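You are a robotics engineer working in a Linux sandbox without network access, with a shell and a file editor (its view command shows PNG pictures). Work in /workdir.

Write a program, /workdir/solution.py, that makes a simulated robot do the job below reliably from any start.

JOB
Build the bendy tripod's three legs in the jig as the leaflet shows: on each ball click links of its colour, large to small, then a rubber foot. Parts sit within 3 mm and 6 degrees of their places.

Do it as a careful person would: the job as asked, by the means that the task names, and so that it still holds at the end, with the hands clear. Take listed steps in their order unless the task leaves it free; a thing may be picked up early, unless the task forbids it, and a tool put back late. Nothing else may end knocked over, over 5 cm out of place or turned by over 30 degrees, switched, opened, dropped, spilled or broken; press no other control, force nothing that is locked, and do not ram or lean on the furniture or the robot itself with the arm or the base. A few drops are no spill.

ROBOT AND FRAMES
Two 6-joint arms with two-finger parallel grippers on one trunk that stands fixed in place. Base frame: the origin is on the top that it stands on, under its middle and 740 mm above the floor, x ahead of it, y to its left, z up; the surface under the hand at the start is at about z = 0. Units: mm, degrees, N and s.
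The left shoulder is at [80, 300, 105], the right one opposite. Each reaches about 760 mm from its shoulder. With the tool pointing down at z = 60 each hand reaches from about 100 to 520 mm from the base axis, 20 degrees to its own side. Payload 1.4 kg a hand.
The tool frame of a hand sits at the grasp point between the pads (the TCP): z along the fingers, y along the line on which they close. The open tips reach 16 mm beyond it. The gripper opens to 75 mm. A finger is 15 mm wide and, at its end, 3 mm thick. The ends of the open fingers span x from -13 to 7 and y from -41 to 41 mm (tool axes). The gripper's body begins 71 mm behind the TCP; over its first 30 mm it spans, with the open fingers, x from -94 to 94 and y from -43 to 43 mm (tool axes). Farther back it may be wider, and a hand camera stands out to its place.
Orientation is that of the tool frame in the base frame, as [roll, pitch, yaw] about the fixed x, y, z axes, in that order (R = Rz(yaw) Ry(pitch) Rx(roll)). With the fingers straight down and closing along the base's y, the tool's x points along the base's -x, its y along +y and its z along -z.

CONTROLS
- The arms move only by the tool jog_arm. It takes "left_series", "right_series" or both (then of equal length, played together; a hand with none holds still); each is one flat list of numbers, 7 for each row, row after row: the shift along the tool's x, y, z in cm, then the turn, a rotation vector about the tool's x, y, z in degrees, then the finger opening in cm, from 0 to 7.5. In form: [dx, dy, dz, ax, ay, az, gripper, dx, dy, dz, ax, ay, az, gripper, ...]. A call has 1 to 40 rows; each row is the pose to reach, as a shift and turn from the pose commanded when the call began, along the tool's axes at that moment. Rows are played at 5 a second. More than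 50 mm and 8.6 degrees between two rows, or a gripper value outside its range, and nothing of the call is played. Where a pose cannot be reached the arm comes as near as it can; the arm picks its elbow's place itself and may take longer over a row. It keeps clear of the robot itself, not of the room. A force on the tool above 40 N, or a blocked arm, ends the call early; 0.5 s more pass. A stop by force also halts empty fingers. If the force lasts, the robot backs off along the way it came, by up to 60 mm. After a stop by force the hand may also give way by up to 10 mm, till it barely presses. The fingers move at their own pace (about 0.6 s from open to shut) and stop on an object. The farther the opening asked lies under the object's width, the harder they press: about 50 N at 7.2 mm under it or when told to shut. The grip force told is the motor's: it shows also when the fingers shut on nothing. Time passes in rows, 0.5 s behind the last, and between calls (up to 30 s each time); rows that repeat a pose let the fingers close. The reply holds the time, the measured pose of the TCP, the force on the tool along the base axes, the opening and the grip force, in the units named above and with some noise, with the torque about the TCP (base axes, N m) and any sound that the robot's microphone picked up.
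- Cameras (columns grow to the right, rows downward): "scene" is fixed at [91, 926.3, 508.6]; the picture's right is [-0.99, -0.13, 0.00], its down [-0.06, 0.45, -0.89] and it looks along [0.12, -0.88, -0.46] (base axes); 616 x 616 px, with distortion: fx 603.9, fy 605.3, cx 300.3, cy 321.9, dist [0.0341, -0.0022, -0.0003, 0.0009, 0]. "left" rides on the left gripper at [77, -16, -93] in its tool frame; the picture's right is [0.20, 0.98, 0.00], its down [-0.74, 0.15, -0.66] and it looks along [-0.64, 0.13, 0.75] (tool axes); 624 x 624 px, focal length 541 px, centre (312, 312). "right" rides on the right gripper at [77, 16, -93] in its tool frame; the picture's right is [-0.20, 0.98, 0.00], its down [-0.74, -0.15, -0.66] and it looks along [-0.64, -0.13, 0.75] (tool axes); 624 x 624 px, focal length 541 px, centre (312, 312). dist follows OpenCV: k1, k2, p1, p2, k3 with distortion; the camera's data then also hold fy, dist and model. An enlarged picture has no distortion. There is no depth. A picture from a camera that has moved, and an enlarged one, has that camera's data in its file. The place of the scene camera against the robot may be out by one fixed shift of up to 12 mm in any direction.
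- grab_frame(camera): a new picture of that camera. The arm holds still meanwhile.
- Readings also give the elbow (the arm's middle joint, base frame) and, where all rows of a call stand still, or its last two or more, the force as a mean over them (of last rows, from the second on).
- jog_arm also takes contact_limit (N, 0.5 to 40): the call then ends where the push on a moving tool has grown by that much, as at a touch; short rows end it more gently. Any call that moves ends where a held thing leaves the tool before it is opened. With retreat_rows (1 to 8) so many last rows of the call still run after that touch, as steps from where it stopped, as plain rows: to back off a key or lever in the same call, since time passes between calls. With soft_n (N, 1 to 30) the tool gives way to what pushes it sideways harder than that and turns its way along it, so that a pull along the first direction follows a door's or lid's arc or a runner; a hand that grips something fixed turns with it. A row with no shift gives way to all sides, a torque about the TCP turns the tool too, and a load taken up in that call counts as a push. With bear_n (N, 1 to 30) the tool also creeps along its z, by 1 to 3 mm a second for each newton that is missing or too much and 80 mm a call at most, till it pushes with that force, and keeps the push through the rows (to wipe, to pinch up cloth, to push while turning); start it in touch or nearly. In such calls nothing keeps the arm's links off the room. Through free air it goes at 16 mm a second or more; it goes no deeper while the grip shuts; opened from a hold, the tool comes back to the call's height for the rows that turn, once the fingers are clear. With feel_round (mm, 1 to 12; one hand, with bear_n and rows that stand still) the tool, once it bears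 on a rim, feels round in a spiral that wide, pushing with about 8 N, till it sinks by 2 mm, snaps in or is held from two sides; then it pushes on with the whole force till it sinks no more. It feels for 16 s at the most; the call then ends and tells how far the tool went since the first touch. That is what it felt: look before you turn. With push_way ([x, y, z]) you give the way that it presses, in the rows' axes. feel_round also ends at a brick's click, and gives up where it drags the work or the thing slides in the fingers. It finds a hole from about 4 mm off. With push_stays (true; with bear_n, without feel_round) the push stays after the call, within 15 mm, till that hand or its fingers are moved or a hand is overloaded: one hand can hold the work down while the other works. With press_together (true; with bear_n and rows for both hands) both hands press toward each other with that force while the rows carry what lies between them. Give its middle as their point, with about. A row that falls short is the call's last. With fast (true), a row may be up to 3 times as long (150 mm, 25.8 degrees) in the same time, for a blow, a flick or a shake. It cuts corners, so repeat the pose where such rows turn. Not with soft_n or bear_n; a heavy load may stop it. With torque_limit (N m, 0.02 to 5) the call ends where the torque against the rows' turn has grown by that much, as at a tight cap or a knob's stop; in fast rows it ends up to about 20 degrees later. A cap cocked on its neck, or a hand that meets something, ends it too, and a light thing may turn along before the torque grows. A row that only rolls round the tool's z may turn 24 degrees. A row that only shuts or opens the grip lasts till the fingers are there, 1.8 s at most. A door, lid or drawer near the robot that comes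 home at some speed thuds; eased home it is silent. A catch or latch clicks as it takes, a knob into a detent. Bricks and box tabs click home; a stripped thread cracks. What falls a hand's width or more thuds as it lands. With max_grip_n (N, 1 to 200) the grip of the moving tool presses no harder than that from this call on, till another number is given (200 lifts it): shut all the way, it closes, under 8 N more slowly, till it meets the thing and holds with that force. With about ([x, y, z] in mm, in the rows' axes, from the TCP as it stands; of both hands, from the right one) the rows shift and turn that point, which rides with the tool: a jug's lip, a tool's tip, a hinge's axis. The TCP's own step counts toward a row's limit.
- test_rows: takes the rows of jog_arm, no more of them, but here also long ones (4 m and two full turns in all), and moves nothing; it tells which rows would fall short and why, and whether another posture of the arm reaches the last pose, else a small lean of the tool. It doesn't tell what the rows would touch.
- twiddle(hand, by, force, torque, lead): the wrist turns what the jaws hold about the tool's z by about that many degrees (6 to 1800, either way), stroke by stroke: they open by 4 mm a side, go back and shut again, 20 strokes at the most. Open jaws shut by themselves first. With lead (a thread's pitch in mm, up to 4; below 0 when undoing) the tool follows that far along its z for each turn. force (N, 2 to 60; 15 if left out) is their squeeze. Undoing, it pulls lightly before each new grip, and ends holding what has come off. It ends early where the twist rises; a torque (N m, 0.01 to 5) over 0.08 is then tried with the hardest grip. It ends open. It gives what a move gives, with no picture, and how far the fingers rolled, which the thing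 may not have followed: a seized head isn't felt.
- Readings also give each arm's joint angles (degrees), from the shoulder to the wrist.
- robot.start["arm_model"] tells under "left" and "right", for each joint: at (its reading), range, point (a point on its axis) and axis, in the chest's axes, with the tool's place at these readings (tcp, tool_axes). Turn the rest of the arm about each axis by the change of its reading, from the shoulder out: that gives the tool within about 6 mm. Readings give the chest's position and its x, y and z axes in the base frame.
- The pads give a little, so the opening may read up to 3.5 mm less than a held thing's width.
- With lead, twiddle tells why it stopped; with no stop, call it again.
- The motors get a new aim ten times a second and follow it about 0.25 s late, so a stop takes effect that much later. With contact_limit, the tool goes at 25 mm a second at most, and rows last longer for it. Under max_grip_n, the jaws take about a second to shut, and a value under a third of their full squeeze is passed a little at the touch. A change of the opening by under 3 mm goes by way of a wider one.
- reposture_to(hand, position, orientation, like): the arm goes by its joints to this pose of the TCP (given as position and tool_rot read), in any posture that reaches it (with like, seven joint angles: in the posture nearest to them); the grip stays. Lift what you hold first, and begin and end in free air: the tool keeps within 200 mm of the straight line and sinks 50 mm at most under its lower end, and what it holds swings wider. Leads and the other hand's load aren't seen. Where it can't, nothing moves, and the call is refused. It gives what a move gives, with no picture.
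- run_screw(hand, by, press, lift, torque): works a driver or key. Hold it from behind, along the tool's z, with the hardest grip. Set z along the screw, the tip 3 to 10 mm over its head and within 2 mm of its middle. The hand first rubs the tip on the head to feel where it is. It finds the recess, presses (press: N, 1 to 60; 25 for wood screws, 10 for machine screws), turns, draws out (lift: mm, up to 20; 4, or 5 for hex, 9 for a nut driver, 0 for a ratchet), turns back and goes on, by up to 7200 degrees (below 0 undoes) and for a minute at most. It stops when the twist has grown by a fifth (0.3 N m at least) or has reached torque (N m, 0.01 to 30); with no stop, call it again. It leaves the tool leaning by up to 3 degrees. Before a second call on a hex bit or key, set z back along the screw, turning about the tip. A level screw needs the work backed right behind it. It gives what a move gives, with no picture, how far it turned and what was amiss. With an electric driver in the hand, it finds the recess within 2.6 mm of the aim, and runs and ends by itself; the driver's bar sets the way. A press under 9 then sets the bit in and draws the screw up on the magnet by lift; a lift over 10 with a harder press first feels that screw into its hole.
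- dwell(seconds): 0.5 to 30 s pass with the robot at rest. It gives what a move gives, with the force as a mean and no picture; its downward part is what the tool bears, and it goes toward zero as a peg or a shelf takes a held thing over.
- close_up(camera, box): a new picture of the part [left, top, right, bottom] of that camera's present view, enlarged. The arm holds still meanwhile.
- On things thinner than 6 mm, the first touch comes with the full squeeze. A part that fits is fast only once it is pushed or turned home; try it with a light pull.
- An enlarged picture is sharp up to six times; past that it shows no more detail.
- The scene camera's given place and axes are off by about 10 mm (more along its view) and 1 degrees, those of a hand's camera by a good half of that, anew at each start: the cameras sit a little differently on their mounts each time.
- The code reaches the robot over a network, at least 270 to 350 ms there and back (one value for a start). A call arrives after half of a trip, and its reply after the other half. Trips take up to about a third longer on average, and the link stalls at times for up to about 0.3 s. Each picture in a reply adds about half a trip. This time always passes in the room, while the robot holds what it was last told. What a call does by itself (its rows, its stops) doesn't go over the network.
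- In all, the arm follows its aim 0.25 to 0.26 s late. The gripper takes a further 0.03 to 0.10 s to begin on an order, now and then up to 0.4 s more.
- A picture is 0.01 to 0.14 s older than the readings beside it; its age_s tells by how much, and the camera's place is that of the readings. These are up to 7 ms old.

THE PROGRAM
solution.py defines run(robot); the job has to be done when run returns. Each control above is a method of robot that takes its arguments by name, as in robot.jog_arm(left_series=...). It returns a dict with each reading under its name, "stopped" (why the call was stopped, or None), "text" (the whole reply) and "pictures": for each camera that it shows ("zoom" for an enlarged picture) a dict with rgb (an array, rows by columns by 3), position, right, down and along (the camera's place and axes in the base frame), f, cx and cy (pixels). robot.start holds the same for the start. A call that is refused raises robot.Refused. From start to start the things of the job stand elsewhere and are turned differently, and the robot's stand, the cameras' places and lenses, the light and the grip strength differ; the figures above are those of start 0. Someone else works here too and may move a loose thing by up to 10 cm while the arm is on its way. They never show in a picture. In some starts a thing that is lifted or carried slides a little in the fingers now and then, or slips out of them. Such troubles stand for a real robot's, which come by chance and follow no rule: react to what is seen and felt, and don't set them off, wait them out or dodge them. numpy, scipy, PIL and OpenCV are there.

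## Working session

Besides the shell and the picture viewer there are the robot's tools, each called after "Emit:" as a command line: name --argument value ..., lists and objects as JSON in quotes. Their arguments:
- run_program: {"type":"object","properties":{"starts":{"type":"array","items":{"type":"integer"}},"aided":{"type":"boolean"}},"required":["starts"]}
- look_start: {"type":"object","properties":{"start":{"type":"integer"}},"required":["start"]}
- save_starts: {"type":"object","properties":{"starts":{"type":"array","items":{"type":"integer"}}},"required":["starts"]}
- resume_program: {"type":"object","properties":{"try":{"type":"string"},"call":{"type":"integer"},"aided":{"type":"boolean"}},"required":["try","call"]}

Start 0 reads:
clock: 0.0
left_position: [396.7, 296.5, 110.6]
left_tool_rot: [-179.7, -1.5, 180.0]
left_wrist_force: [-0.6, 0.4, -0.8]
left_torque: [-0.05, 0.01, 0.0]
left_gripper_width: 75.1
left_gripper_force: 0.1
left_joint angles: [0.4, 25.8, 0.0, 76.5, 79.3, 89.7, 0.4]
left_elbow: [192.7, 298.2, 345.9]
right_position: [398.3, -297.1, 118.4]
right_tool_rot: [179.8, -1.8, 180.0]
right_wrist_force: [1.2, 0.3, 0.1]
right_torque: [-0.01, 0.02, -0.05]
right_gripper_width: 75.3
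right_gripper_force: 0.0
right_joint angles: [0.4, 26.6, 0.0, 73.6, 81.7, 89.8, 0.4]
right_elbow: [197.6, -298.7, 341.4]
chest position: [0.2, -0.1, 105.0]
chest axes: [[1.0, 0.0, 0.0], [0.0, 1.0, 0.0], [0.0, 0.0, 1.0]]
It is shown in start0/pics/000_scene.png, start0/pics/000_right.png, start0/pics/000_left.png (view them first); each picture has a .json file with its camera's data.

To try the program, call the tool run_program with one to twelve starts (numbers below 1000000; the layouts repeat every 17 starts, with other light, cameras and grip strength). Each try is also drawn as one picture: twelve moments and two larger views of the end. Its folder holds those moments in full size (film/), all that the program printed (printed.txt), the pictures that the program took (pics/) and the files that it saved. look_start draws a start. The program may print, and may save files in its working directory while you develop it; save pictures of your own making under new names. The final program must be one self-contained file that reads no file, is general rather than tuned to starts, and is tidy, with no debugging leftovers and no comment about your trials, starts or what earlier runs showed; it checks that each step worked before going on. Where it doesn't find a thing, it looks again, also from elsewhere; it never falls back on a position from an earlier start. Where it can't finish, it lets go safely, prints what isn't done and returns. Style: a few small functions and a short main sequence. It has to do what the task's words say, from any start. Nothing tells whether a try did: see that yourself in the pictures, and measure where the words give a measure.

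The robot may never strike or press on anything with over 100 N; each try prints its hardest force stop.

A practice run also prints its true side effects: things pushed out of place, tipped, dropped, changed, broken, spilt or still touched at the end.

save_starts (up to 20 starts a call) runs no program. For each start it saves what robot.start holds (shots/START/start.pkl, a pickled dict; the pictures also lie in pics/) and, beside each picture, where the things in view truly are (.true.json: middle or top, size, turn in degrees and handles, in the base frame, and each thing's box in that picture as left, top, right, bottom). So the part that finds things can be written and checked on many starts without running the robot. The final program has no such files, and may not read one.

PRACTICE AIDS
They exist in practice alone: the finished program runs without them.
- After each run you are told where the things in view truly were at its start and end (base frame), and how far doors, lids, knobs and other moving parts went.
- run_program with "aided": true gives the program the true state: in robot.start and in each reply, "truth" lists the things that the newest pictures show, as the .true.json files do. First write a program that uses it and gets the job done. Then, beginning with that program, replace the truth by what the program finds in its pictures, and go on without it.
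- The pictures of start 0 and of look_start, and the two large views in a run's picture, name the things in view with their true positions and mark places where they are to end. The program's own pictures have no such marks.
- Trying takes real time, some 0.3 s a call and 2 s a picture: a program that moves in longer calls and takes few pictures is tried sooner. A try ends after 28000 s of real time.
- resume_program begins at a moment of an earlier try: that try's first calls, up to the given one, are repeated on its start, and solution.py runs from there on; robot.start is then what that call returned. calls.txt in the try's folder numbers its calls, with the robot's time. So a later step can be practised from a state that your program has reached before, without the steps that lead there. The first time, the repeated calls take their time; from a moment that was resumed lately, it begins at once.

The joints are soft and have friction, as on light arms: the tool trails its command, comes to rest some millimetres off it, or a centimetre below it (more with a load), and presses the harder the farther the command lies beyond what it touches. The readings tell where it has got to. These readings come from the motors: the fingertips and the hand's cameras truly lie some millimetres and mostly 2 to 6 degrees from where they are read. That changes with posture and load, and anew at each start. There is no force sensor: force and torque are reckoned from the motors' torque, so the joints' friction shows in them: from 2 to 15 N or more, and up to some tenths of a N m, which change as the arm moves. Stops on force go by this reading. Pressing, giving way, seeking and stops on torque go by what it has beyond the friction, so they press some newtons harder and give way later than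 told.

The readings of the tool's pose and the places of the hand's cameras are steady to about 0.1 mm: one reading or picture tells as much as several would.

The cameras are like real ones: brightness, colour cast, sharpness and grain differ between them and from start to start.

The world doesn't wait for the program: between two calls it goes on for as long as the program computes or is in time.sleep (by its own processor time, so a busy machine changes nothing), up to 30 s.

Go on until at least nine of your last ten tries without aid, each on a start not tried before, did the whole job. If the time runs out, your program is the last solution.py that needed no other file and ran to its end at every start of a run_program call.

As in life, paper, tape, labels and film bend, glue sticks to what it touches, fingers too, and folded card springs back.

```bash
cd /workdir; ls -laR . | head -50; cat start0/pics/*.json; nproc; free -g; python3 -c "import cv2, scipy, numpy, sys; print(cv2.__version__, scipy.__version__, numpy.__version__, sys.version)"
```

```text
.:
total 16
drwxr-xr-x  4 agent agent 4096 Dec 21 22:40 .
drwxr-xr-x 22 root  root  4096 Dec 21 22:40 ..
drwxr-xr-x  2 agent agent 4096 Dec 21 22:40 pics
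drwxr-xr-x  3 agent agent 4096 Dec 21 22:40 start0

./pics:
total 8
drwxr-xr-x 2 agent agent 4096 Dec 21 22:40 .
drwxr-xr-x 4 agent agent 4096 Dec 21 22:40 ..

./start0:
total 12
drwxr-xr-x 3 agent agent 4096 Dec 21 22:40 .
drwxr-xr-x 4 agent agent 4096 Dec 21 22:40 ..
drwxr-xr-x 2 agent agent 4096 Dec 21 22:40 pics

./start0/pics:
total 1244
drwxr-xr-x 2 agent agent   4096 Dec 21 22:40 .
drwxr-xr-x 3 agent agent   4096 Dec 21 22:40 ..
-rw-r--r-- 1 agent agent    193 Jan  1  1970 000_left.json
-rw-r--r-- 1 agent agent 382449 Jan  1  1970 000_left.png
-rw-r--r-- 1 agent agent    197 Jan  1  1970 000_right.json
-rw-r--r-- 1 agent agent 376310 Jan  1  1970 000_right.png
-rw-r--r-- 1 agent agent    271 Jan  1  1970 000_scene.json
-rw-r--r-- 1 agent agent 489790 Jan  1  1970 000_scene.png
{"position": [321.8, 281.2, 205.9], "right": [-0.2009, 0.9796, 0.0005], "down": [0.7559, 0.1547, 0.636], "along": [0.623, 0.1281, -0.7717], "f": 541.2, "cx": 312.0, "cy": 312.0, "age_s": 0.119}{"position": [323.4, -281.2, 214.2], "right": [0.2049, 0.9788, -0.0027], "down": [0.7592, -0.1571, 0.6316], "along": [0.6177, -0.1315, -0.7753], "f": 541.2, "cx": 312.0, "cy": 312.0, "age_s": 0.12}{"position": [91.0, 926.3, 508.6], "right": [-0.9911, -0.1328, 0.0], "down": [-0.0605, 0.4519, -0.89], "along": [0.1182, -0.8821, -0.456], "f": 603.9, "cx": 300.3, "cy": 321.9, "fy": 605.3, "dist": [0.0341, -0.0022, -0.0003, 0.0009, 0], "model": "radial", "age_s": 0.109}2
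               total        used        free      shared  buff/cache   available
Mem:               3           0           3           0           0           3
Swap:              0           0           0
4.12.0 1.16.1 2.3.5 3.13.15 (main, Aug  5 2026, 12:25:43) [GCC 15.3.0]
```

View /workdir/start0/pics/000_scene.png

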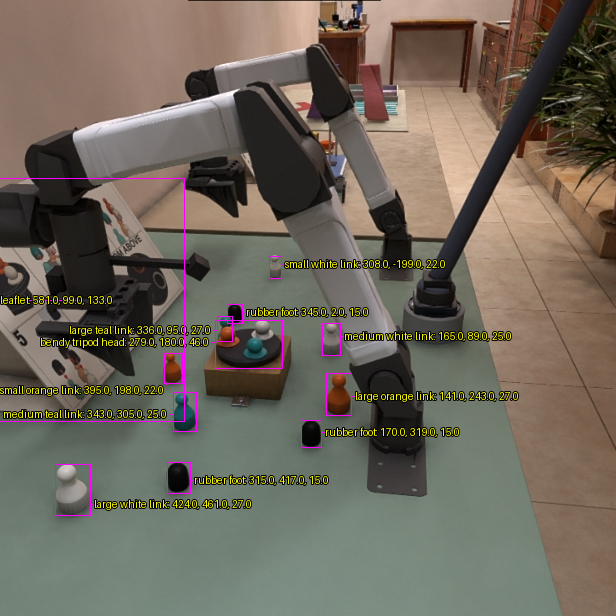

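View /workdir/start0/pics/000_right.png

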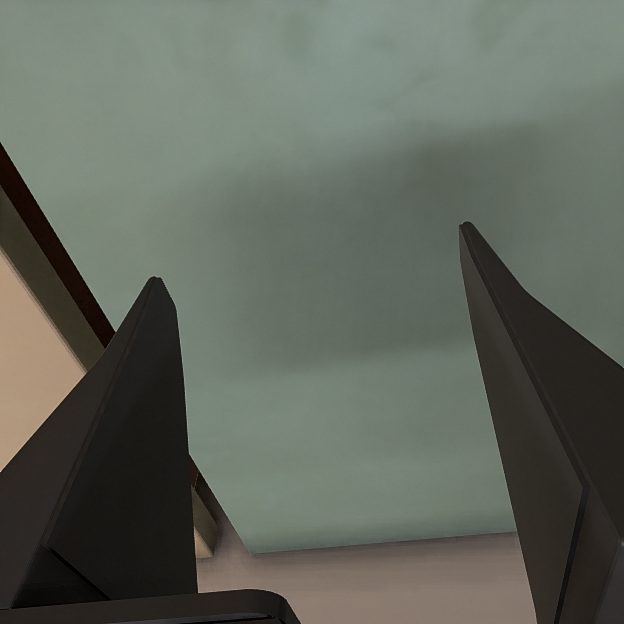

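View /workdir/start0/pics/000_left.png

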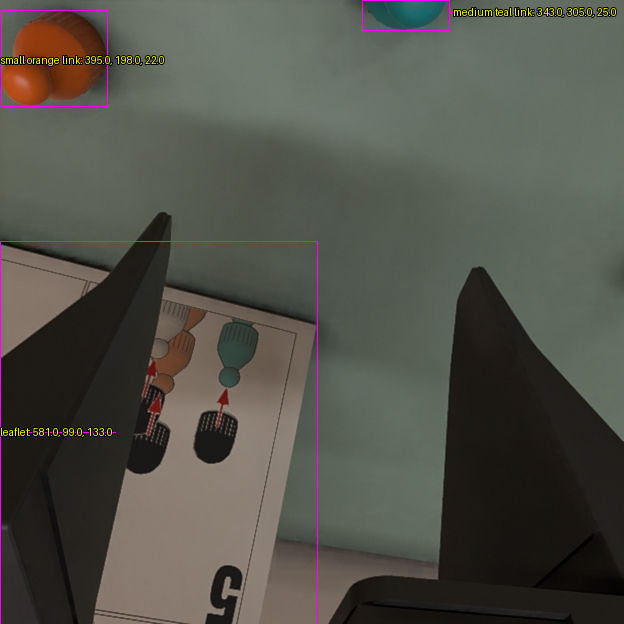

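Emit:
save_starts --starts '[0,1,2,3,4,5,6,7,8,9,10,11,12,13,14,15,16]'

```text
shots/0: start.pkl, pics/000_scene.true.json, pics/000_right.true.json, pics/000_left.true.json
shots/1: start.pkl, pics/000_scene.true.json, pics/000_right.true.json, pics/000_left.true.json
shots/2: start.pkl, pics/000_scene.true.json, pics/000_right.true.json, pics/000_left.true.json
shots/3: start.pkl, pics/000_scene.true.json, pics/000_right.true.json, pics/000_left.true.json
shots/4: start.pkl, pics/000_scene.true.json, pics/000_right.true.json, pics/000_left.true.json
shots/5: start.pkl, pics/000_scene.true.json, pics/000_right.true.json, pics/000_left.true.json
shots/6: start.pkl, pics/000_scene.true.json, pics/000_right.true.json, pics/000_left.true.json
shots/7: start.pkl, pics/000_scene.true.json, pics/000_right.true.json, pics/000_left.true.json
shots/8: start.pkl, pics/000_scene.true.json, pics/000_right.true.json, pics/000_left.true.json
shots/9: start.pkl, pics/000_scene.true.json, pics/000_right.true.json, pics/000_left.true.json
shots/10: start.pkl, pics/000_scene.true.json, pics/000_right.true.json, pics/000_left.true.json
shots/11: start.pkl, pics/000_scene.true.json, pics/000_right.true.json, pics/000_left.true.json
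shots/12: start.pkl, pics/000_scene.true.json, pics/000_right.true.json, pics/000_left.true.json
shots/13: start.pkl, pics/000_scene.true.json, pics/000_right.true.json, pics/000_left.true.json
shots/14: start.pkl, pics/000_scene.true.json, pics/000_right.true.json, pics/000_left.true.json
shots/15: start.pkl, pics/000_scene.true.json, pics/000_right.true.json, pics/000_left.true.json
shots/16: start.pkl, pics/000_scene.true.json, pics/000_right.true.json, pics/000_left.true.json
```

```bash
cd /workdir; ls shots/0 shots/0/pics; cat shots/0/pics/000_scene.true.json; echo; python3 -c "
import pickle
d=pickle.load(open('shots/0/start.pkl','rb'))
for k,v in d.items():
    if k=='pictures':
        for c,p in v.items(): print(c,{a:(b if a!='rgb' else b.shape) for a,b in p.items()})
    else: print(k,':',v)
"
```

```text
shots/0:
pics
start.pkl

shots/0/pics:
000_left.json
000_left.png
000_left.true.json
000_right.json
000_right.png
000_right.true.json
000_scene.json
000_scene.png
000_scene.true.json
{"time_s": 0.0, "things": [{"name": "large orange link", "centre": [141.0, 243.0, 27.0], "size": [33.0, 32.0, 55.0], "yaw": -85.0, "tilt": 0, "foot_top_z": [0.0, 55.0], "box": [326, 373, 351, 415]}, {"name": "small orange link", "centre": [395.0, 198.0, 22.0], "size": [25.0, 24.0, 44.0], "yaw": -169.0, "tilt": 0, "foot_top_z": [0.0, 44.0], "box": [164, 353, 182, 383]}, {"name": "rubber foot", "centre": [345.0, 2.0, 15.0], "size": [25.0, 24.0, 30.0], "yaw": -6.0, "tilt": 0, "foot_top_z": [0.0, 30.0], "box": [227, 304, 242, 323]}, {"name": "large teal link", "centre": [336.0, 95.0, 27.0], "size": [33.0, 32.0, 55.0], "yaw": -75.0, "tilt": 0, "foot_top_z": [0.0, 55.0], "box": [217, 316, 232, 341]}, {"name": "medium teal link", "centre": [343.0, 305.0, 25.0], "size": [29.0, 28.0, 49.0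], "yaw": -42.0, "tilt": 0, "foot_top_z": [0.0, 49.0], "box": [173, 392, 196, 431]}, {"name": "rubber foot", "centre": [315.0, 417.0, 15.0], "size": [25.0, 24.0, 30.0], "yaw": 89.0, "tilt": 0, "foot_top_z": [0.0, 30.0], "box": [167, 462, 190, 493]}, {"name": "large white link", "centre": [424.0, 461.0, 27.0], "size": [33.0, 32.0, 55.0], "yaw": -99.0, "tilt": 0, "foot_top_z": [0.0, 55.0], "box": [55, 464, 90, 515]}, {"name": "medium white link", "centre": [165.0, 89.0, 25.0], "size": [29.0, 28.0, 49.0], "yaw": -67.0, "tilt": 0, "foot_top_z": [0.0, 49.0], "box": [322, 323, 340, 355]}, {"name": "small white link", "centre": [308.0, -199.0, 22.0], "size": [25.0, 24.0, 44.0], "yaw": 28.0, "tilt": 0, "foot_top_z": [0.0, 44.0], "box": [269, 256, 281, 278]}, {"name": "rubber foot", "centre": [170.0, 319.0, 15.0], "size": [25.0, 24.0, 30.0], "yaw": -134.0, "tilt": 0, "foot_top_z": [0.0, 30.0], "box": [301, 420, 321, 447]}, {"name": "bendy tripod head", "centre": [279.0, 180.0, 46.0], "size": [98.0, 98.0, 73.0], "yaw": -90.0, "tilt": 0, "foot_top_z": [9.0, 82.0], "box": [215, 320, 282, 368]}, {"name": "leaflet", "centre": [581.0, 99.0, 133.0], "size": [420.0, 193.0, 265.0], "yaw": -93.0, "tilt": 0, "foot_top_z": [0.0, 265.0], "box": [-21, 178, 184, 421]}]}
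stopped : None
text : clock: 0.0
left_position: [396.7, 296.5, 110.6]
left_tool_rot: [-179.7, -1.5, 180.0]
left_wrist_force: [-0.6, 0.4, -0.8]
left_torque: [-0.05, 0.01, 0.0]
left_gripper_width: 75.1
left_gripper_force: 0.1
left_joint angles: [0.4, 25.8, 0.0, 76.5, 79.3, 89.7, 0.4]
left_elbow: [192.7, 298.2, 345.9]
right_position: [398.3, -297.1, 118.4]
right_tool_rot: [179.8, -1.8, 180.0]
right_wrist_force: [1.2, 0.3, 0.1]
right_torque: [-0.01, 0.02, -0.05]
right_gripper_width: 75.3
right_gripper_force: 0.0
right_joint angles: [0.4, 26.6, 0.0, 73.6, 81.7, 89.8, 0.4]
right_elbow: [197.6, -298.7, 341.4]
chest position: [0.2, -0.1, 105.0]
chest axes: [[1.0, 0.0, 0.0], [0.0, 1.0, 0.0], [0.0, 0.0, 1.0]]
clock : 0.0
left_position : [396.7, 296.5, 110.6]
left_tool_rot : [-179.7, -1.5, 180.0]
left_wrist_force : [-0.6, 0.4, -0.8]
left_torque : [-0.05, 0.01, 0.0]
left_gripper_width : 75.1
left_gripper_force : 0.1
left_joint angles : [0.4, 25.8, 0.0, 76.5, 79.3, 89.7, 0.4]
left_elbow : [192.7, 298.2, 345.9]
right_position : [398.3, -297.1, 118.4]
right_tool_rot : [179.8, -1.8, 180.0]
right_wrist_force : [1.2, 0.3, 0.1]
right_torque : [-0.01, 0.02, -0.05]
right_gripper_width : 75.3
right_gripper_force : 0.0
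right_joint angles : [0.4, 26.6, 0.0, 73.6, 81.7, 89.8, 0.4]
right_elbow : [197.6, -298.7, 341.4]
chest position : [0.2, -0.1, 105.0]
chest axes : [[1.0, 0.0, 0.0], [0.0, 1.0, 0.0], [0.0, 0.0, 1.0]]
scene {'position': array([ 91. , 926.3, 508.6]), 'right': array([-0.9911, -0.1328,  0.    ]), 'down': array([-0.0605,  0.4519, -0.89  ]), 'along': array([ 0.1182, -0.8821, -0.456 ]), 'f': 603.9, 'cx': 300.3, 'cy': 321.9, 'fy': 605.3, 'dist': array([ 0.0341, -0.0022, -0.0003,  0.0009,  0.    ]), 'model': 'radial', 'age_s': 0.109, 'rgb': (616, 616, 3)}
right {'position': array([ 323.4, -281.2,  214.2]), 'right': array([ 0.2049,  0.9788, -0.0027]), 'down': array([ 0.7592, -0.1571,  0.6316]), 'along': array([ 0.6177, -0.1315, -0.7753]), 'f': 541.2, 'cx': 312.0, 'cy': 312.0, 'age_s': 0.12, 'rgb': (624, 624, 3)}
left {'position': array([321.8, 281.2, 205.9]), 'right': array([-2.009e-01,  9.796e-01,  5.000e-04]), 'down': array([0.7559, 0.1547, 0.636 ]), 'along': array([ 0.623 ,  0.1281, -0.7717]), 'f': 541.2, 'cx': 312.0, 'cy': 312.0, 'age_s': 0.119, 'rgb': (624, 624, 3)}
arm_model : {'left': {'at': [0.37, 25.77, 0.0, 76.46, 79.26, 89.67, 0.36], 'range': [[-148.0, 173.0], [-88.0, 118.0], [0.0, 0.0], [2.0, 175.0], [-88.0, 88.0], [2.0, 178.0], [-118.0, 118.0]], 'point': [[60.0, 300.0, -40.9], [80.0, 299.8, 0.0], [80.0, 299.8, 0.0], [194.8, 299.1, 237.8], [446.9, 297.5, 244.5], [484.5, 297.3, 169.5], [444.1, 297.3, 135.2]], 'axis': [[0.0, 0.0, -1.0], [0.0064, 1.0, 0.0], [0.0, 0.0, 0.0], [0.0064, 1.0, 0.0], [0.0064, 1.0, 0.0], [0.9996, -0.0064, -0.0261], [0.0261, 0.0055, 0.9996]], 'slides': [False, False, False, False, False, False, False], 'tcp': [396.7, 296.6, 5.4], 'tool_axes': [[-0.9997, 0.0002, 0.0261], [0.0001, 1.0, -0.0055], [-0.0261, -0.0055, -0.9996]]}, 'right': {'at': [0.35, 26.56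, 0.0, 73.57, 81.71, 89.78, 0.36], 'range': [[-148.0, 173.0], [-88.0, 118.0], [0.0, 0.0], [2.0, 175.0], [-88.0, 88.0], [2.0, 178.0], [-118.0, 118.0]], 'point': [[60.0, -300.0, -40.9], [80.0, -299.9, 0.0], [80.0, -299.9, 0.0], [198.0, -299.1, 236.2], [449.8, -297.6, 252.2], [486.9, -297.4, 176.9], [446.2, -297.5, 142.9]], 'axis': [[0.0, 0.0, 1.0], [-0.0062, 1.0, 0.0], [0.0, 0.0, 0.0], [-0.0062, 1.0, 0.0], [-0.0062, 1.0, 0.0], [-0.9995, -0.0062, 0.0321], [-0.0322, 0.0036, -0.9995]], 'slides': [False, False, False, False, False, False, False], 'tcp': [398.1, -297.0, 13.4], 'tool_axes': [[-0.9995, 0.0001, 0.0322], [0.0003, 1.0, 0.0036], [-0.0322, 0.0036, -0.9995]]}}
```

```bash
cd /workdir; python3 -c "
import cv2,numpy as np
ims=[cv2.imread(f'shots/{i}/pics/000_scene.png') for i in range(17)]
print([im.shape for im in ims])
ims=[cv2.resize(im,(616,616)) for im in ims]+[np.zeros((616,616,3),np.uint8)]
for k in range(3):
    g=ims[6*k:6*k+6]
    cv2.imwrite(f'pics/m{k}.png',np.vstack([np.hstack(g[:3]),np.hstack(g[3:])]))
"
```

```text
[(616, 616, 3), (616, 616, 3), (616, 616, 3), (616, 616, 3), (616, 616, 3), (616, 616, 3), (616, 616, 3), (616, 616, 3), (616, 616, 3), (616, 616, 3), (616, 616, 3), (616, 616, 3), (616, 616, 3), (616, 616, 3), (616, 616, 3), (616, 616, 3), (616, 616, 3)]
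```

View /workdir/pics/m0.png

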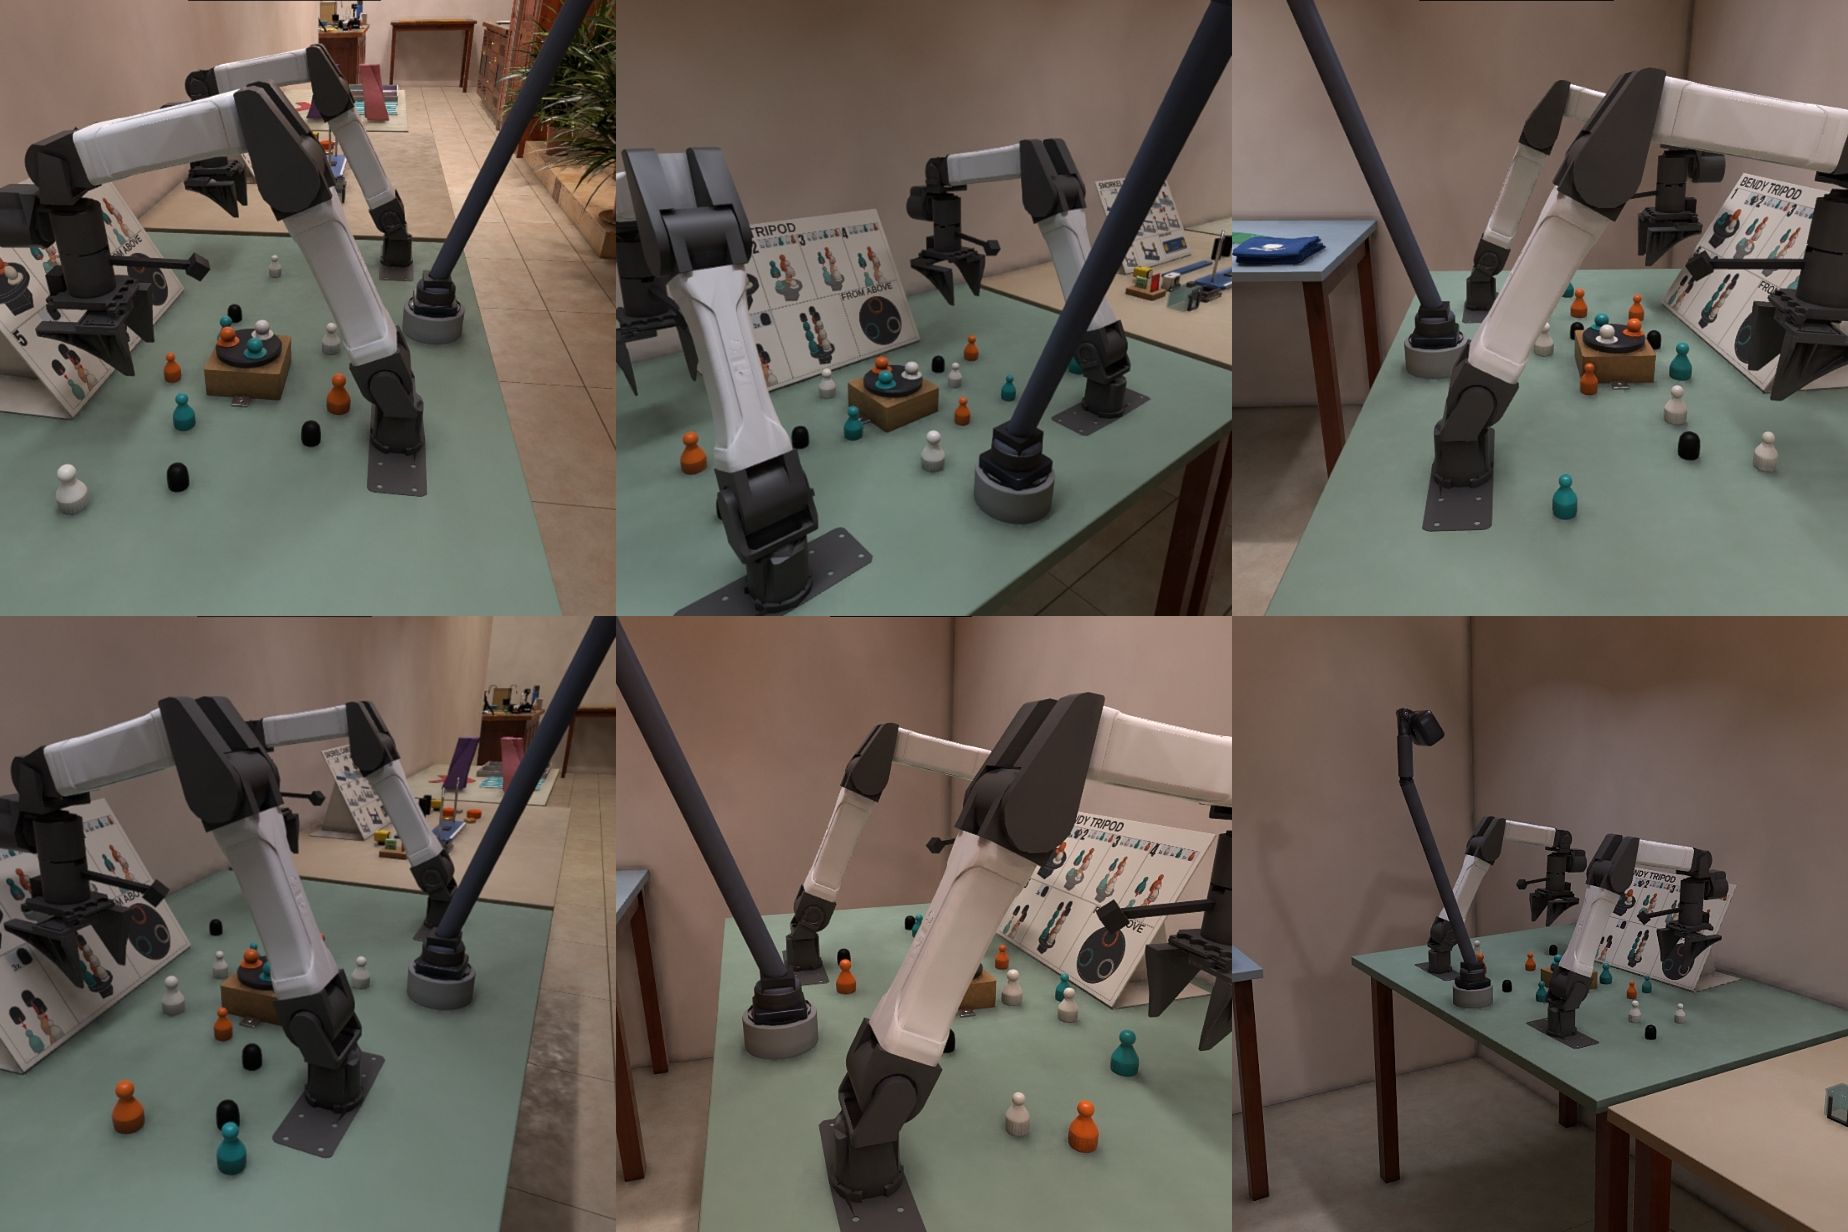

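View /workdir/pics/m1.png

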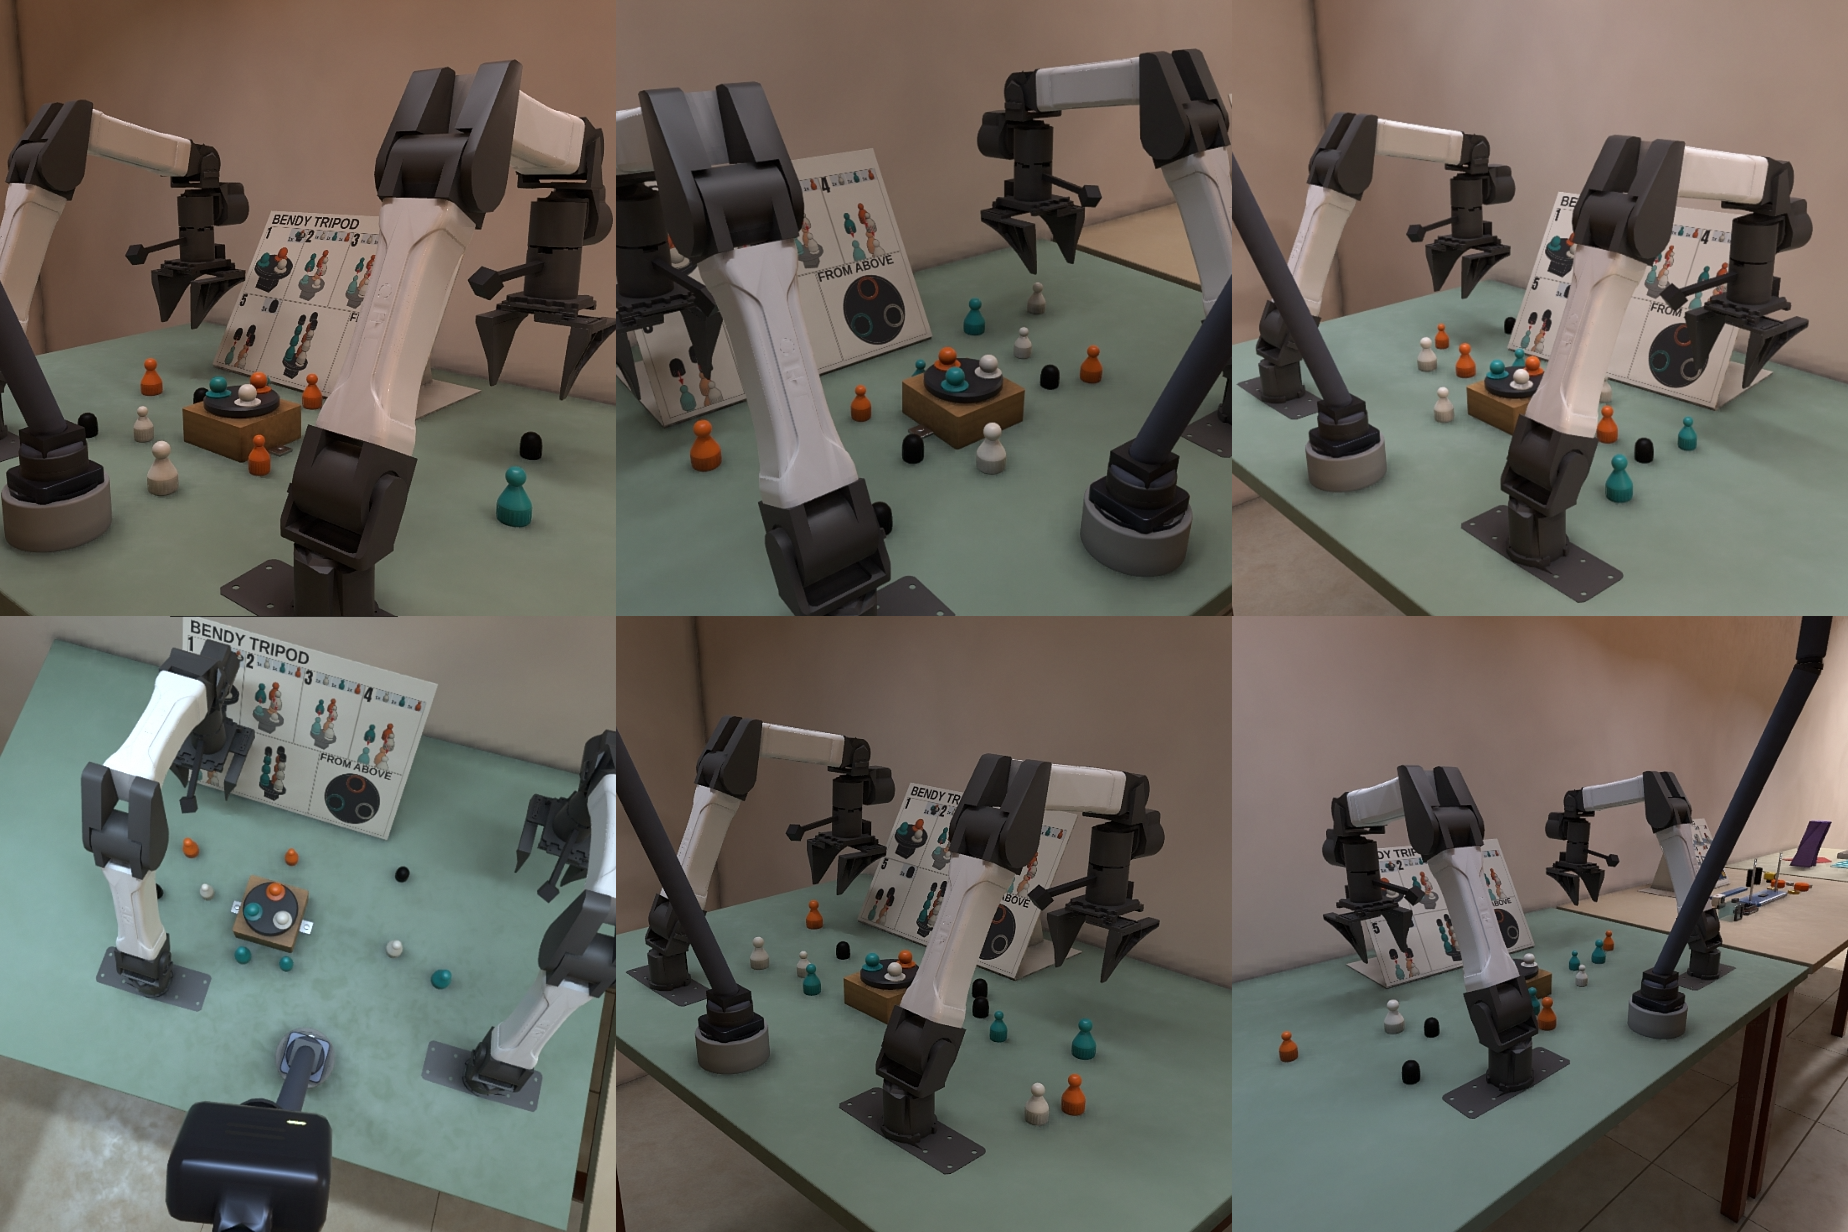

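View /workdir/pics/m2.png

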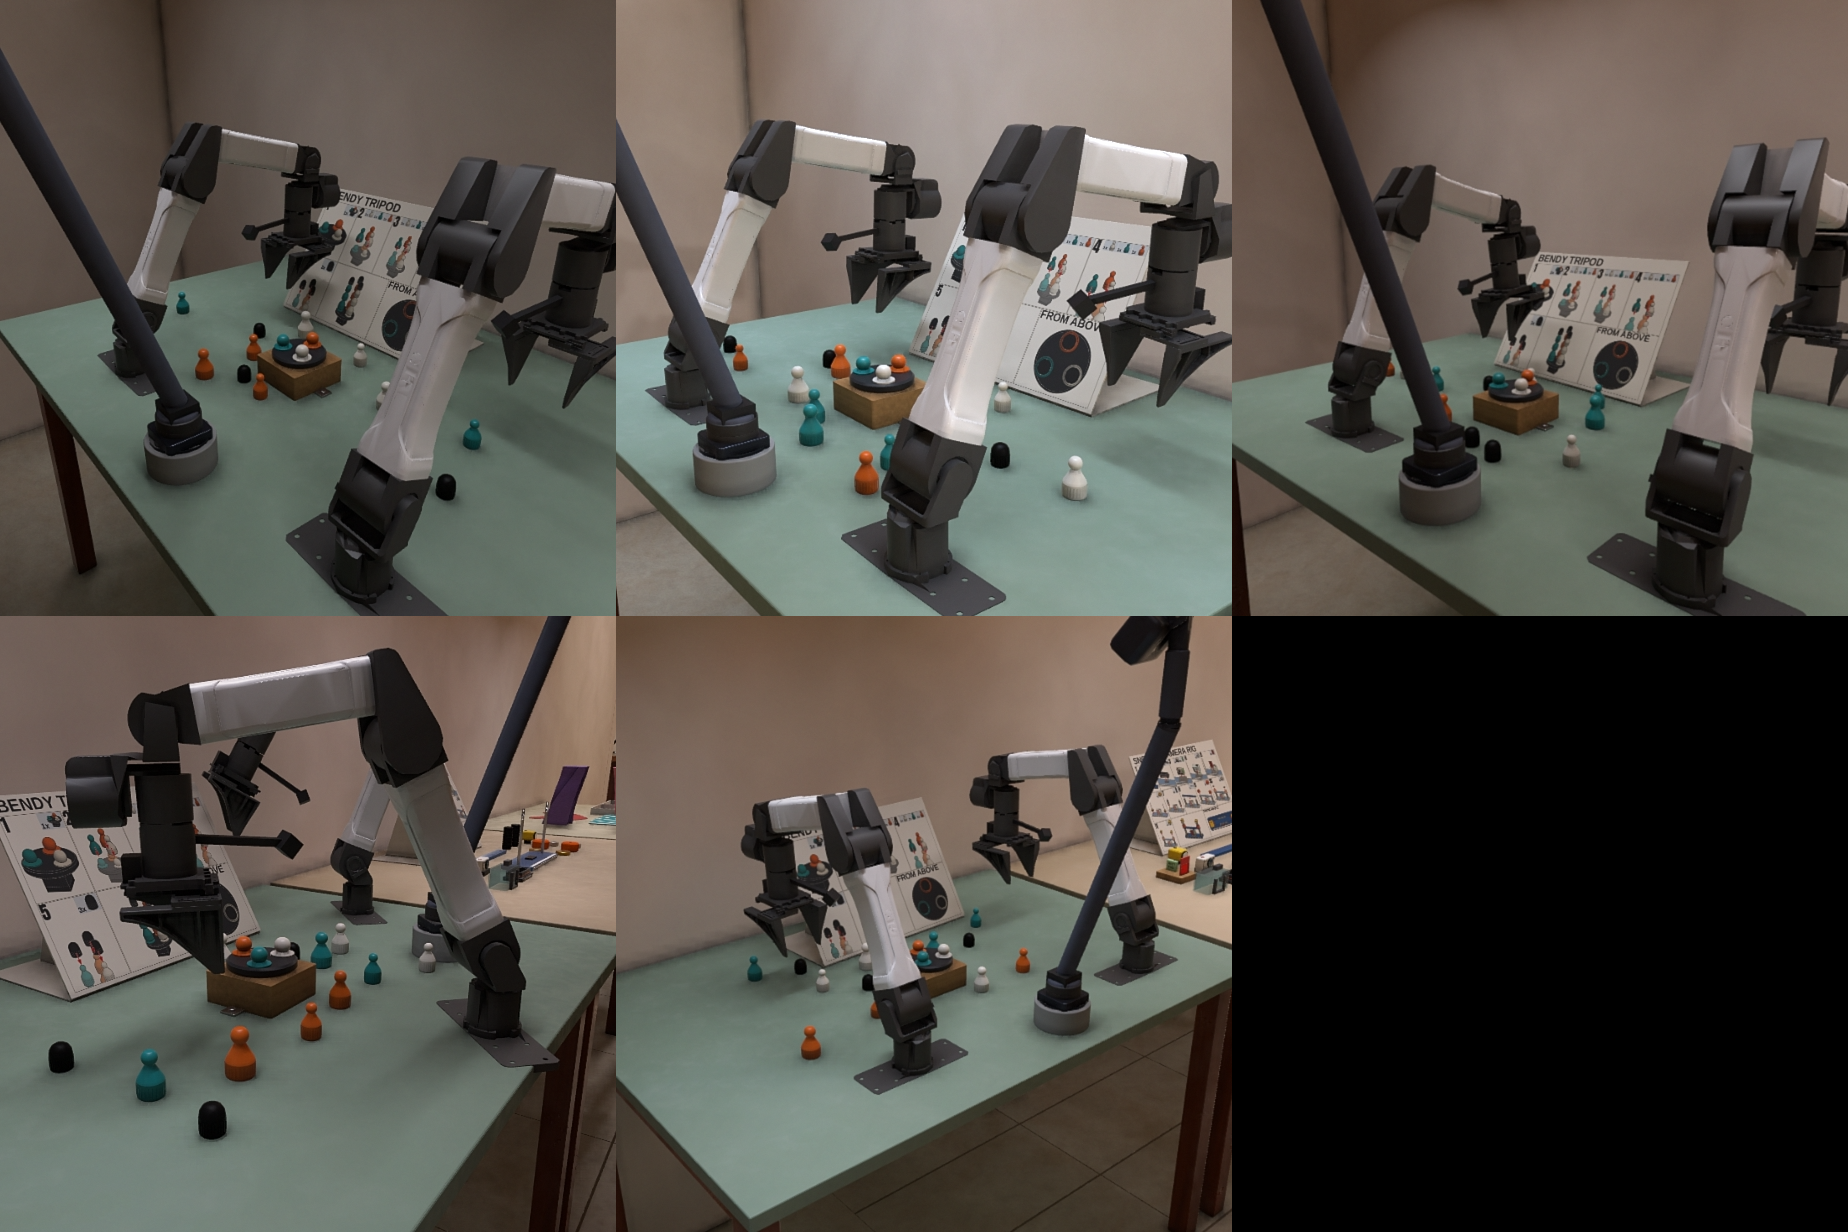

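```bash
cd /workdir; cat > lay.py <<'E'
import json,pickle,numpy as np,sys
for s in range(17):
    T={}
    for c in ['scene','left','right']:
        for t in json.load(open(f'shots/{s}/pics/000_{c}.true.json'))['things']:
            T[(t['name'],tuple(t['centre']))]=t
    d=pickle.load(open(f'shots/{s}/start.pkl','rb'))
    print('==',s,'cam',d['pictures']['scene']['position'],'f',d['pictures']['scene']['f'],'L',d['left_position'],d['left_tool_rot'],'R',d['right_position'],d['right_tool_rot'])
    ab=lambda n:''.join(w[0] for w in n.split())
    print('  ',' '.join(f"{ab(n)}({c[0]:.0f},{c[1]:.0f})"+(f"y{t['yaw']:.0f}" if 'head' in n or 'leaf' in n or 'jig' in n else '') for (n,c),t in sorted(T.items())))
E
python3 lay.py
```

```text
== 0 cam [ 91.  926.3 508.6] f 603.9 L [396.7, 296.5, 110.6] [-179.7, -1.5, 180.0] R [398.3, -297.1, 118.4] [179.8, -1.8, 180.0]
   bth(279,180)y-90 lol(141,243) ltl(336,95) lwl(424,461) l(581,99)y-93 mtl(343,305) mwl(165,89) rf(170,319) rf(315,417) rf(345,2) sol(395,198) swl(308,-199)
== 1 cam [-374.8  488.4  482.7] f 560.5 L [396.8, 297.1, 109.6] [-179.8, -1.6, -179.9] R [397.6, -296.5, 117.7] [179.7, -2.1, 179.8]
   bth(279,-20)y-90 lol(320,295) ltl(174,-389) lwl(116,35) l(557,-29)y-88 mol(341,-268) mtl(250,79) mwl(386,42) rf(200,297) rf(279,154) rf(340,-177) sol(175,-81) stl(183,-200) swl(276,-160)
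== 2 cam [ 107.3 -890.1  400.8] f 604.4 L [394.2, 296.9, 111.4] [-179.9, -2.1, -179.8] R [397.6, -296.9, 117.6] [179.7, -2.0, -179.1]
   bth(279,-20)y-90 lol(255,236) ltl(379,-54) lwl(174,47) l(554,102)y-84 mol(364,209) mtl(244,367) mwl(334,-190) rf(238,112) rf(328,-275) rf(365,65) sol(231,-102) stl(170,-377) swl(408,-301)
== 3 cam [-139.4  862.8  449.4] f 598.0 L [395.1, 296.7, 104.8] [-179.7, -1.7, 180.0] R [398.5, -296.7, 120.0] [179.8, -1.2, 180.0]
   bth(229,130)y-90 lol(247,439) lwl(351,208) l(538,216)y-85 mol(220,-46) mtl(113,446) mwl(123,20) rf(147,396) rf(176,286) rf(453,-78) sol(245,242) stl(313,26) swl(347,80)
== 4 cam [ -13.1 -764.   394.2] f 588.0 L [396.8, 296.6, 110.6] [-179.8, -1.6, 180.0] R [397.4, -296.6, 118.6] [179.8, -2.0, 180.0]
   bth(279,80)y-90 lol(117,157) ltl(412,-197) lwl(366,36) l(591,178)y-88 mol(283,-313) mtl(320,415) mwl(420,-44) rf(134,287) rf(213,-83) rf(317,477) sol(415,186) stl(451,23) swl(229,-273)
== 5 cam [ -975.7 -1789.1   674.6] f 848.1 L [399.0, 296.6, 109.4] [-179.8, -1.1, -180.0] R [395.1, -296.6, 119.8] [179.7, -2.6, -180.0]
   bth(279,-20)y-90 lol(145,217) ltl(380,-50) lwl(211,353) l(591,-27)y-85 mol(280,168) mtl(151,-83) mwl(248,-330) rf(120,32) rf(205,-436) rf(428,270) sol(355,-188) stl(419,-172) swl(332,-391)
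== 6 cam [-334.2 -617.9  348.4] f 726.3 L [395.8, 296.8, 109.9] [-179.8, -1.7, -179.9] R [397.5, -296.7, 118.1] [179.8, -2.0, 179.9]
   bth(279,30)y-90 lol(324,281) ltl(305,-331) lwl(118,-11) l(571,105)y-92 mol(436,46) rf(157,197) rf(327,165) rf(467,-275) sol(221,-59) stl(395,102) swl(196,128)
== 7 cam [-337.9  518.8  492.5] f 773.6 L [397.0, 296.8, 109.4] [-179.7, -1.5, -179.9] R [397.3, -296.8, 117.2] [179.8, -2.1, -180.0]
   bth(279,-20)y-90 lol(375,278) ltl(461,-201) lwl(176,25) l(572,80)y-89 mol(248,-226) mwl(459,-335) rf(163,188) rf(242,86) rf(268,-166) sol(354,83) stl(364,-19) swl(356,-202)
== 8 cam [-480.3 -891.1  545.2] f 848.1 L [397.2, 296.5, 110.0] [-179.7, -1.4, 180.0] R [396.7, -296.4, 118.6] [179.7, -2.2, 180.0]
   bth(279,-20)y-90 lol(320,159) ltl(208,-286) lwl(292,229) l(564,-1)y-83 mol(312,-171) mtl(377,86) mwl(190,45) rf(303,-245) rf(514,267) sol(373,296) stl(372,-263) swl(407,-75)
== 9 cam [ -61.4   -6.1 1070.9] f 612.1 L [393.9, 297.1, 110.6] [-179.9, -2.2, -179.9] R [397.4, -296.6, 118.4] [179.7, -2.1, -179.9]
   bth(229,130)y-90 ltl(202,-194) l(538,171)y-92 mol(311,315) mtl(144,158) mwl(232,-100) rf(214,350) rf(375,-80) sol(348,127) stl(151,79) swl(239,258)
== 10 cam [-527.2 -946.4  587.9] f 848.1 L [397.8, 297.0, 109.9] [-179.8, -1.3, -179.9] R [397.6, -296.7, 118.3] [179.7, -2.1, 180.0]
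   bth(279,-20)y-90 lol(408,359) ltl(365,-334) lwl(212,257) l(586,113)y-90 mol(237,-412) mtl(213,103) mwl(186,-395) rf(347,190) rf(353,-147) rf(403,-98) stl(313,-219) swl(246,170)
== 11 cam [-416.2  745.4  425.1] f 513.2 L [397.2, 296.6, 115.2] [-179.7, -1.5, 180.0] R [395.8, -296.5, 123.5] [179.7, -2.2, 180.0]
   bth(279,80)y-90 lol(134,141) ltl(276,-200) lwl(310,336) l(564,36)y-93 mol(317,-295) mtl(191,118) rf(157,403) rf(251,301) sol(341,499) stl(285,-119) swl(213,-55)
== 12 cam [-268.2 -593.   508.5] f 551.6 L [397.3, 296.5, 109.8] [-179.8, -1.4, -180.0] R [396.8, -297.3, 118.6] [179.8, -2.3, 179.9]
   bth(279,80)y-90 lol(149,194) lwl(404,212) l(565,159)y-88 mol(261,197) mtl(261,484) mwl(329,-85) rf(197,137) rf(239,-276) rf(326,270) sol(188,73) stl(357,-234) swl(404,49)
== 13 cam [-402.7 -926.4  473.6] f 848.1 L [397.6, 296.6, 114.5] [-179.8, -1.3, -179.9] R [396.0, -296.6, 122.4] [179.8, -2.4, -179.8]
   bth(279,80)y-90 lol(317,260) ltl(133,43) lwl(201,200) l(588,83)y-86 mol(113,-126) mtl(176,106) mwl(300,-290) rf(229,509) rf(289,-172) rf(329,315) sol(198,400) stl(173,-90) swl(424,-30)
== 14 cam [-419.9 -516.7  362.1] f 553.0 L [398.6, 297.1, 116.4] [-179.8, -1.1, -179.9] R [396.8, -297.0, 118.6] [179.8, -2.2, 180.0]
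   bth(279,130)y-90 ltl(340,3) lwl(307,484) l(588,197)y-94 mol(185,216) mtl(294,367) mwl(411,211) rf(133,42) rf(148,104) rf(365,285) sol(292,532) stl(424,54) swl(197,-54)
== 15 cam [ 453.8 1017.1  347.4] f 685.5 L [397.5, 296.8, 122.1] [-179.8, -1.4, -179.9] R [308.9, -296.8, 180.2] [179.4, 28.6, 179.4]
   bth(325,142)y-135 lol(381,361) ltl(213,25) lwl(368,-1) l(497,-102)y-136 mol(227,192) mtl(474,387) mwl(165,-40) rf(253,-10) rf(419,467) rf(569,309) sol(286,283) stl(155,111) swl(57,77)
== 16 cam [-903.1 1067.8  758.7] f 848.1 L [396.7, 296.8, 110.4] [-179.7, -1.6, -179.9] R [397.4, -296.8, 118.3] [179.8, -2.0, 179.8]
   bth(279,80)y-90 lol(195,411) ltl(376,-17) lwl(420,128) l(583,-7)y-87 mol(200,-108) mtl(524,333) mwl(189,19) rf(338,185) rf(367,-112) rf(489,246) sol(235,240) stl(442,-203) swl(391,257)
```

Emit:
look_start --start 9

```text
clock: 0.0
left_position: [393.9, 297.1, 110.6]
left_tool_rot: [-179.9, -2.2, -179.9]
left_wrist_force: [0.2, -0.2, -0.7]
left_torque: [0.0, 0.01, -0.01]
left_gripper_width: 75.0
left_gripper_force: 0.1
left_joint angles: [0.4, 25.8, 0.0, 76.5, 79.9, 89.9, 0.5]
left_elbow: [195.5, 296.3, 345.6]
right_position: [397.4, -296.6, 118.4]
right_tool_rot: [179.7, -2.1, -179.9]
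right_wrist_force: [0.0, -0.8, 0.1]
right_torque: [0.0, -0.05, 0.02]
right_gripper_width: 75.2
right_gripper_force: 0.0
right_joint angles: [0.4, 26.7, 0.0, 73.5, 81.9, 89.7, 0.3]
right_elbow: [199.3, -300.5, 340.2]
chest position: [0.0, -0.1, 105.1]
chest axes: [[1.0, 0.0, 0.0], [0.0, 1.0, 0.0], [0.0, 0.0, 1.0]]
pictures: runs/002_start9/pics/000_scene.png, runs/002_start9/pics/000_right.png, runs/002_start9/pics/000_left.png
```

View /workdir/runs/002_start9/pics/000_scene.png

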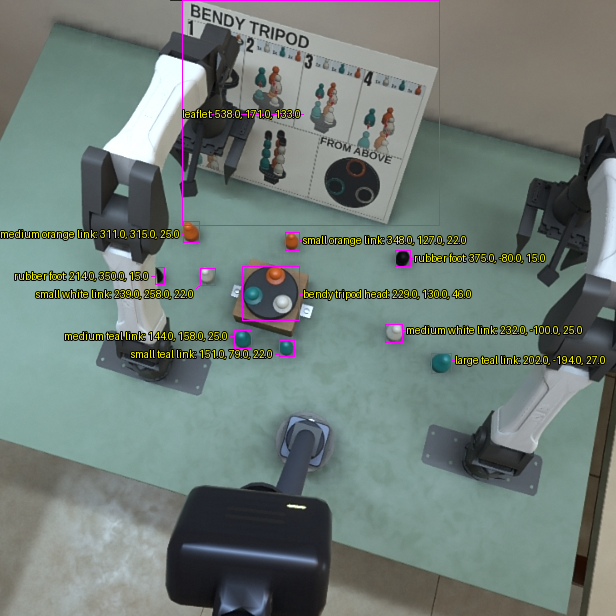

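```bash
cd /workdir; cat > solution.py <<'E'
import numpy as np, pickle, os
def run(robot):
    print(os.getcwd(), [a for a in dir(robot) if not a.startswith('_')])
    print(robot.start.keys())
    print(robot.start.get('truth'))
    r=robot.reposture_to(hand='left',position=[300,450,250],orientation=[180,0,180])
    print(r['text']); print(r.keys())
    r=robot.close_up(camera='scene',box=[180,0,440,230])
    print(r['text']); print(r.keys()); print({k:v for k,v in r['pictures']['zoom'].items() if k!='rgb'}, r['pictures']['zoom']['rgb'].shape)
    r=robot.close_up(camera='scene',box=[220,245,323,348])
    r=robot.jog_arm(left_series=[0,0,0,0,0,0,7.5]*3)
    print(r['text']); print(r.keys(), r['pictures'].keys())
    r=robot.reposture_to(hand='left',position=[300,130,250],orientation=[180,0,180])
    print(r['text'])
    r=robot.grab_frame(camera='left')
    print(r['text']); print(r.get('truth'))
    r=robot.reposture_to(hand='left',position=[250,130,130],orientation=[180,0,180])
    print(r['text'])
    r=robot.grab_frame(camera='left')
    print(r.get('truth'))
    r=robot.reposture_to(hand='left',position=[330,170,250],orientation=[180,-40,180])
    print(r['text'])
    r=robot.grab_frame(camera='left')
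    r=robot.test_rows(left_series=[0,0,-30,0,0,0,7.5, 0,0,-60,0,0,0,7.5])
    print(r)
E
```

```text
(no output)
```

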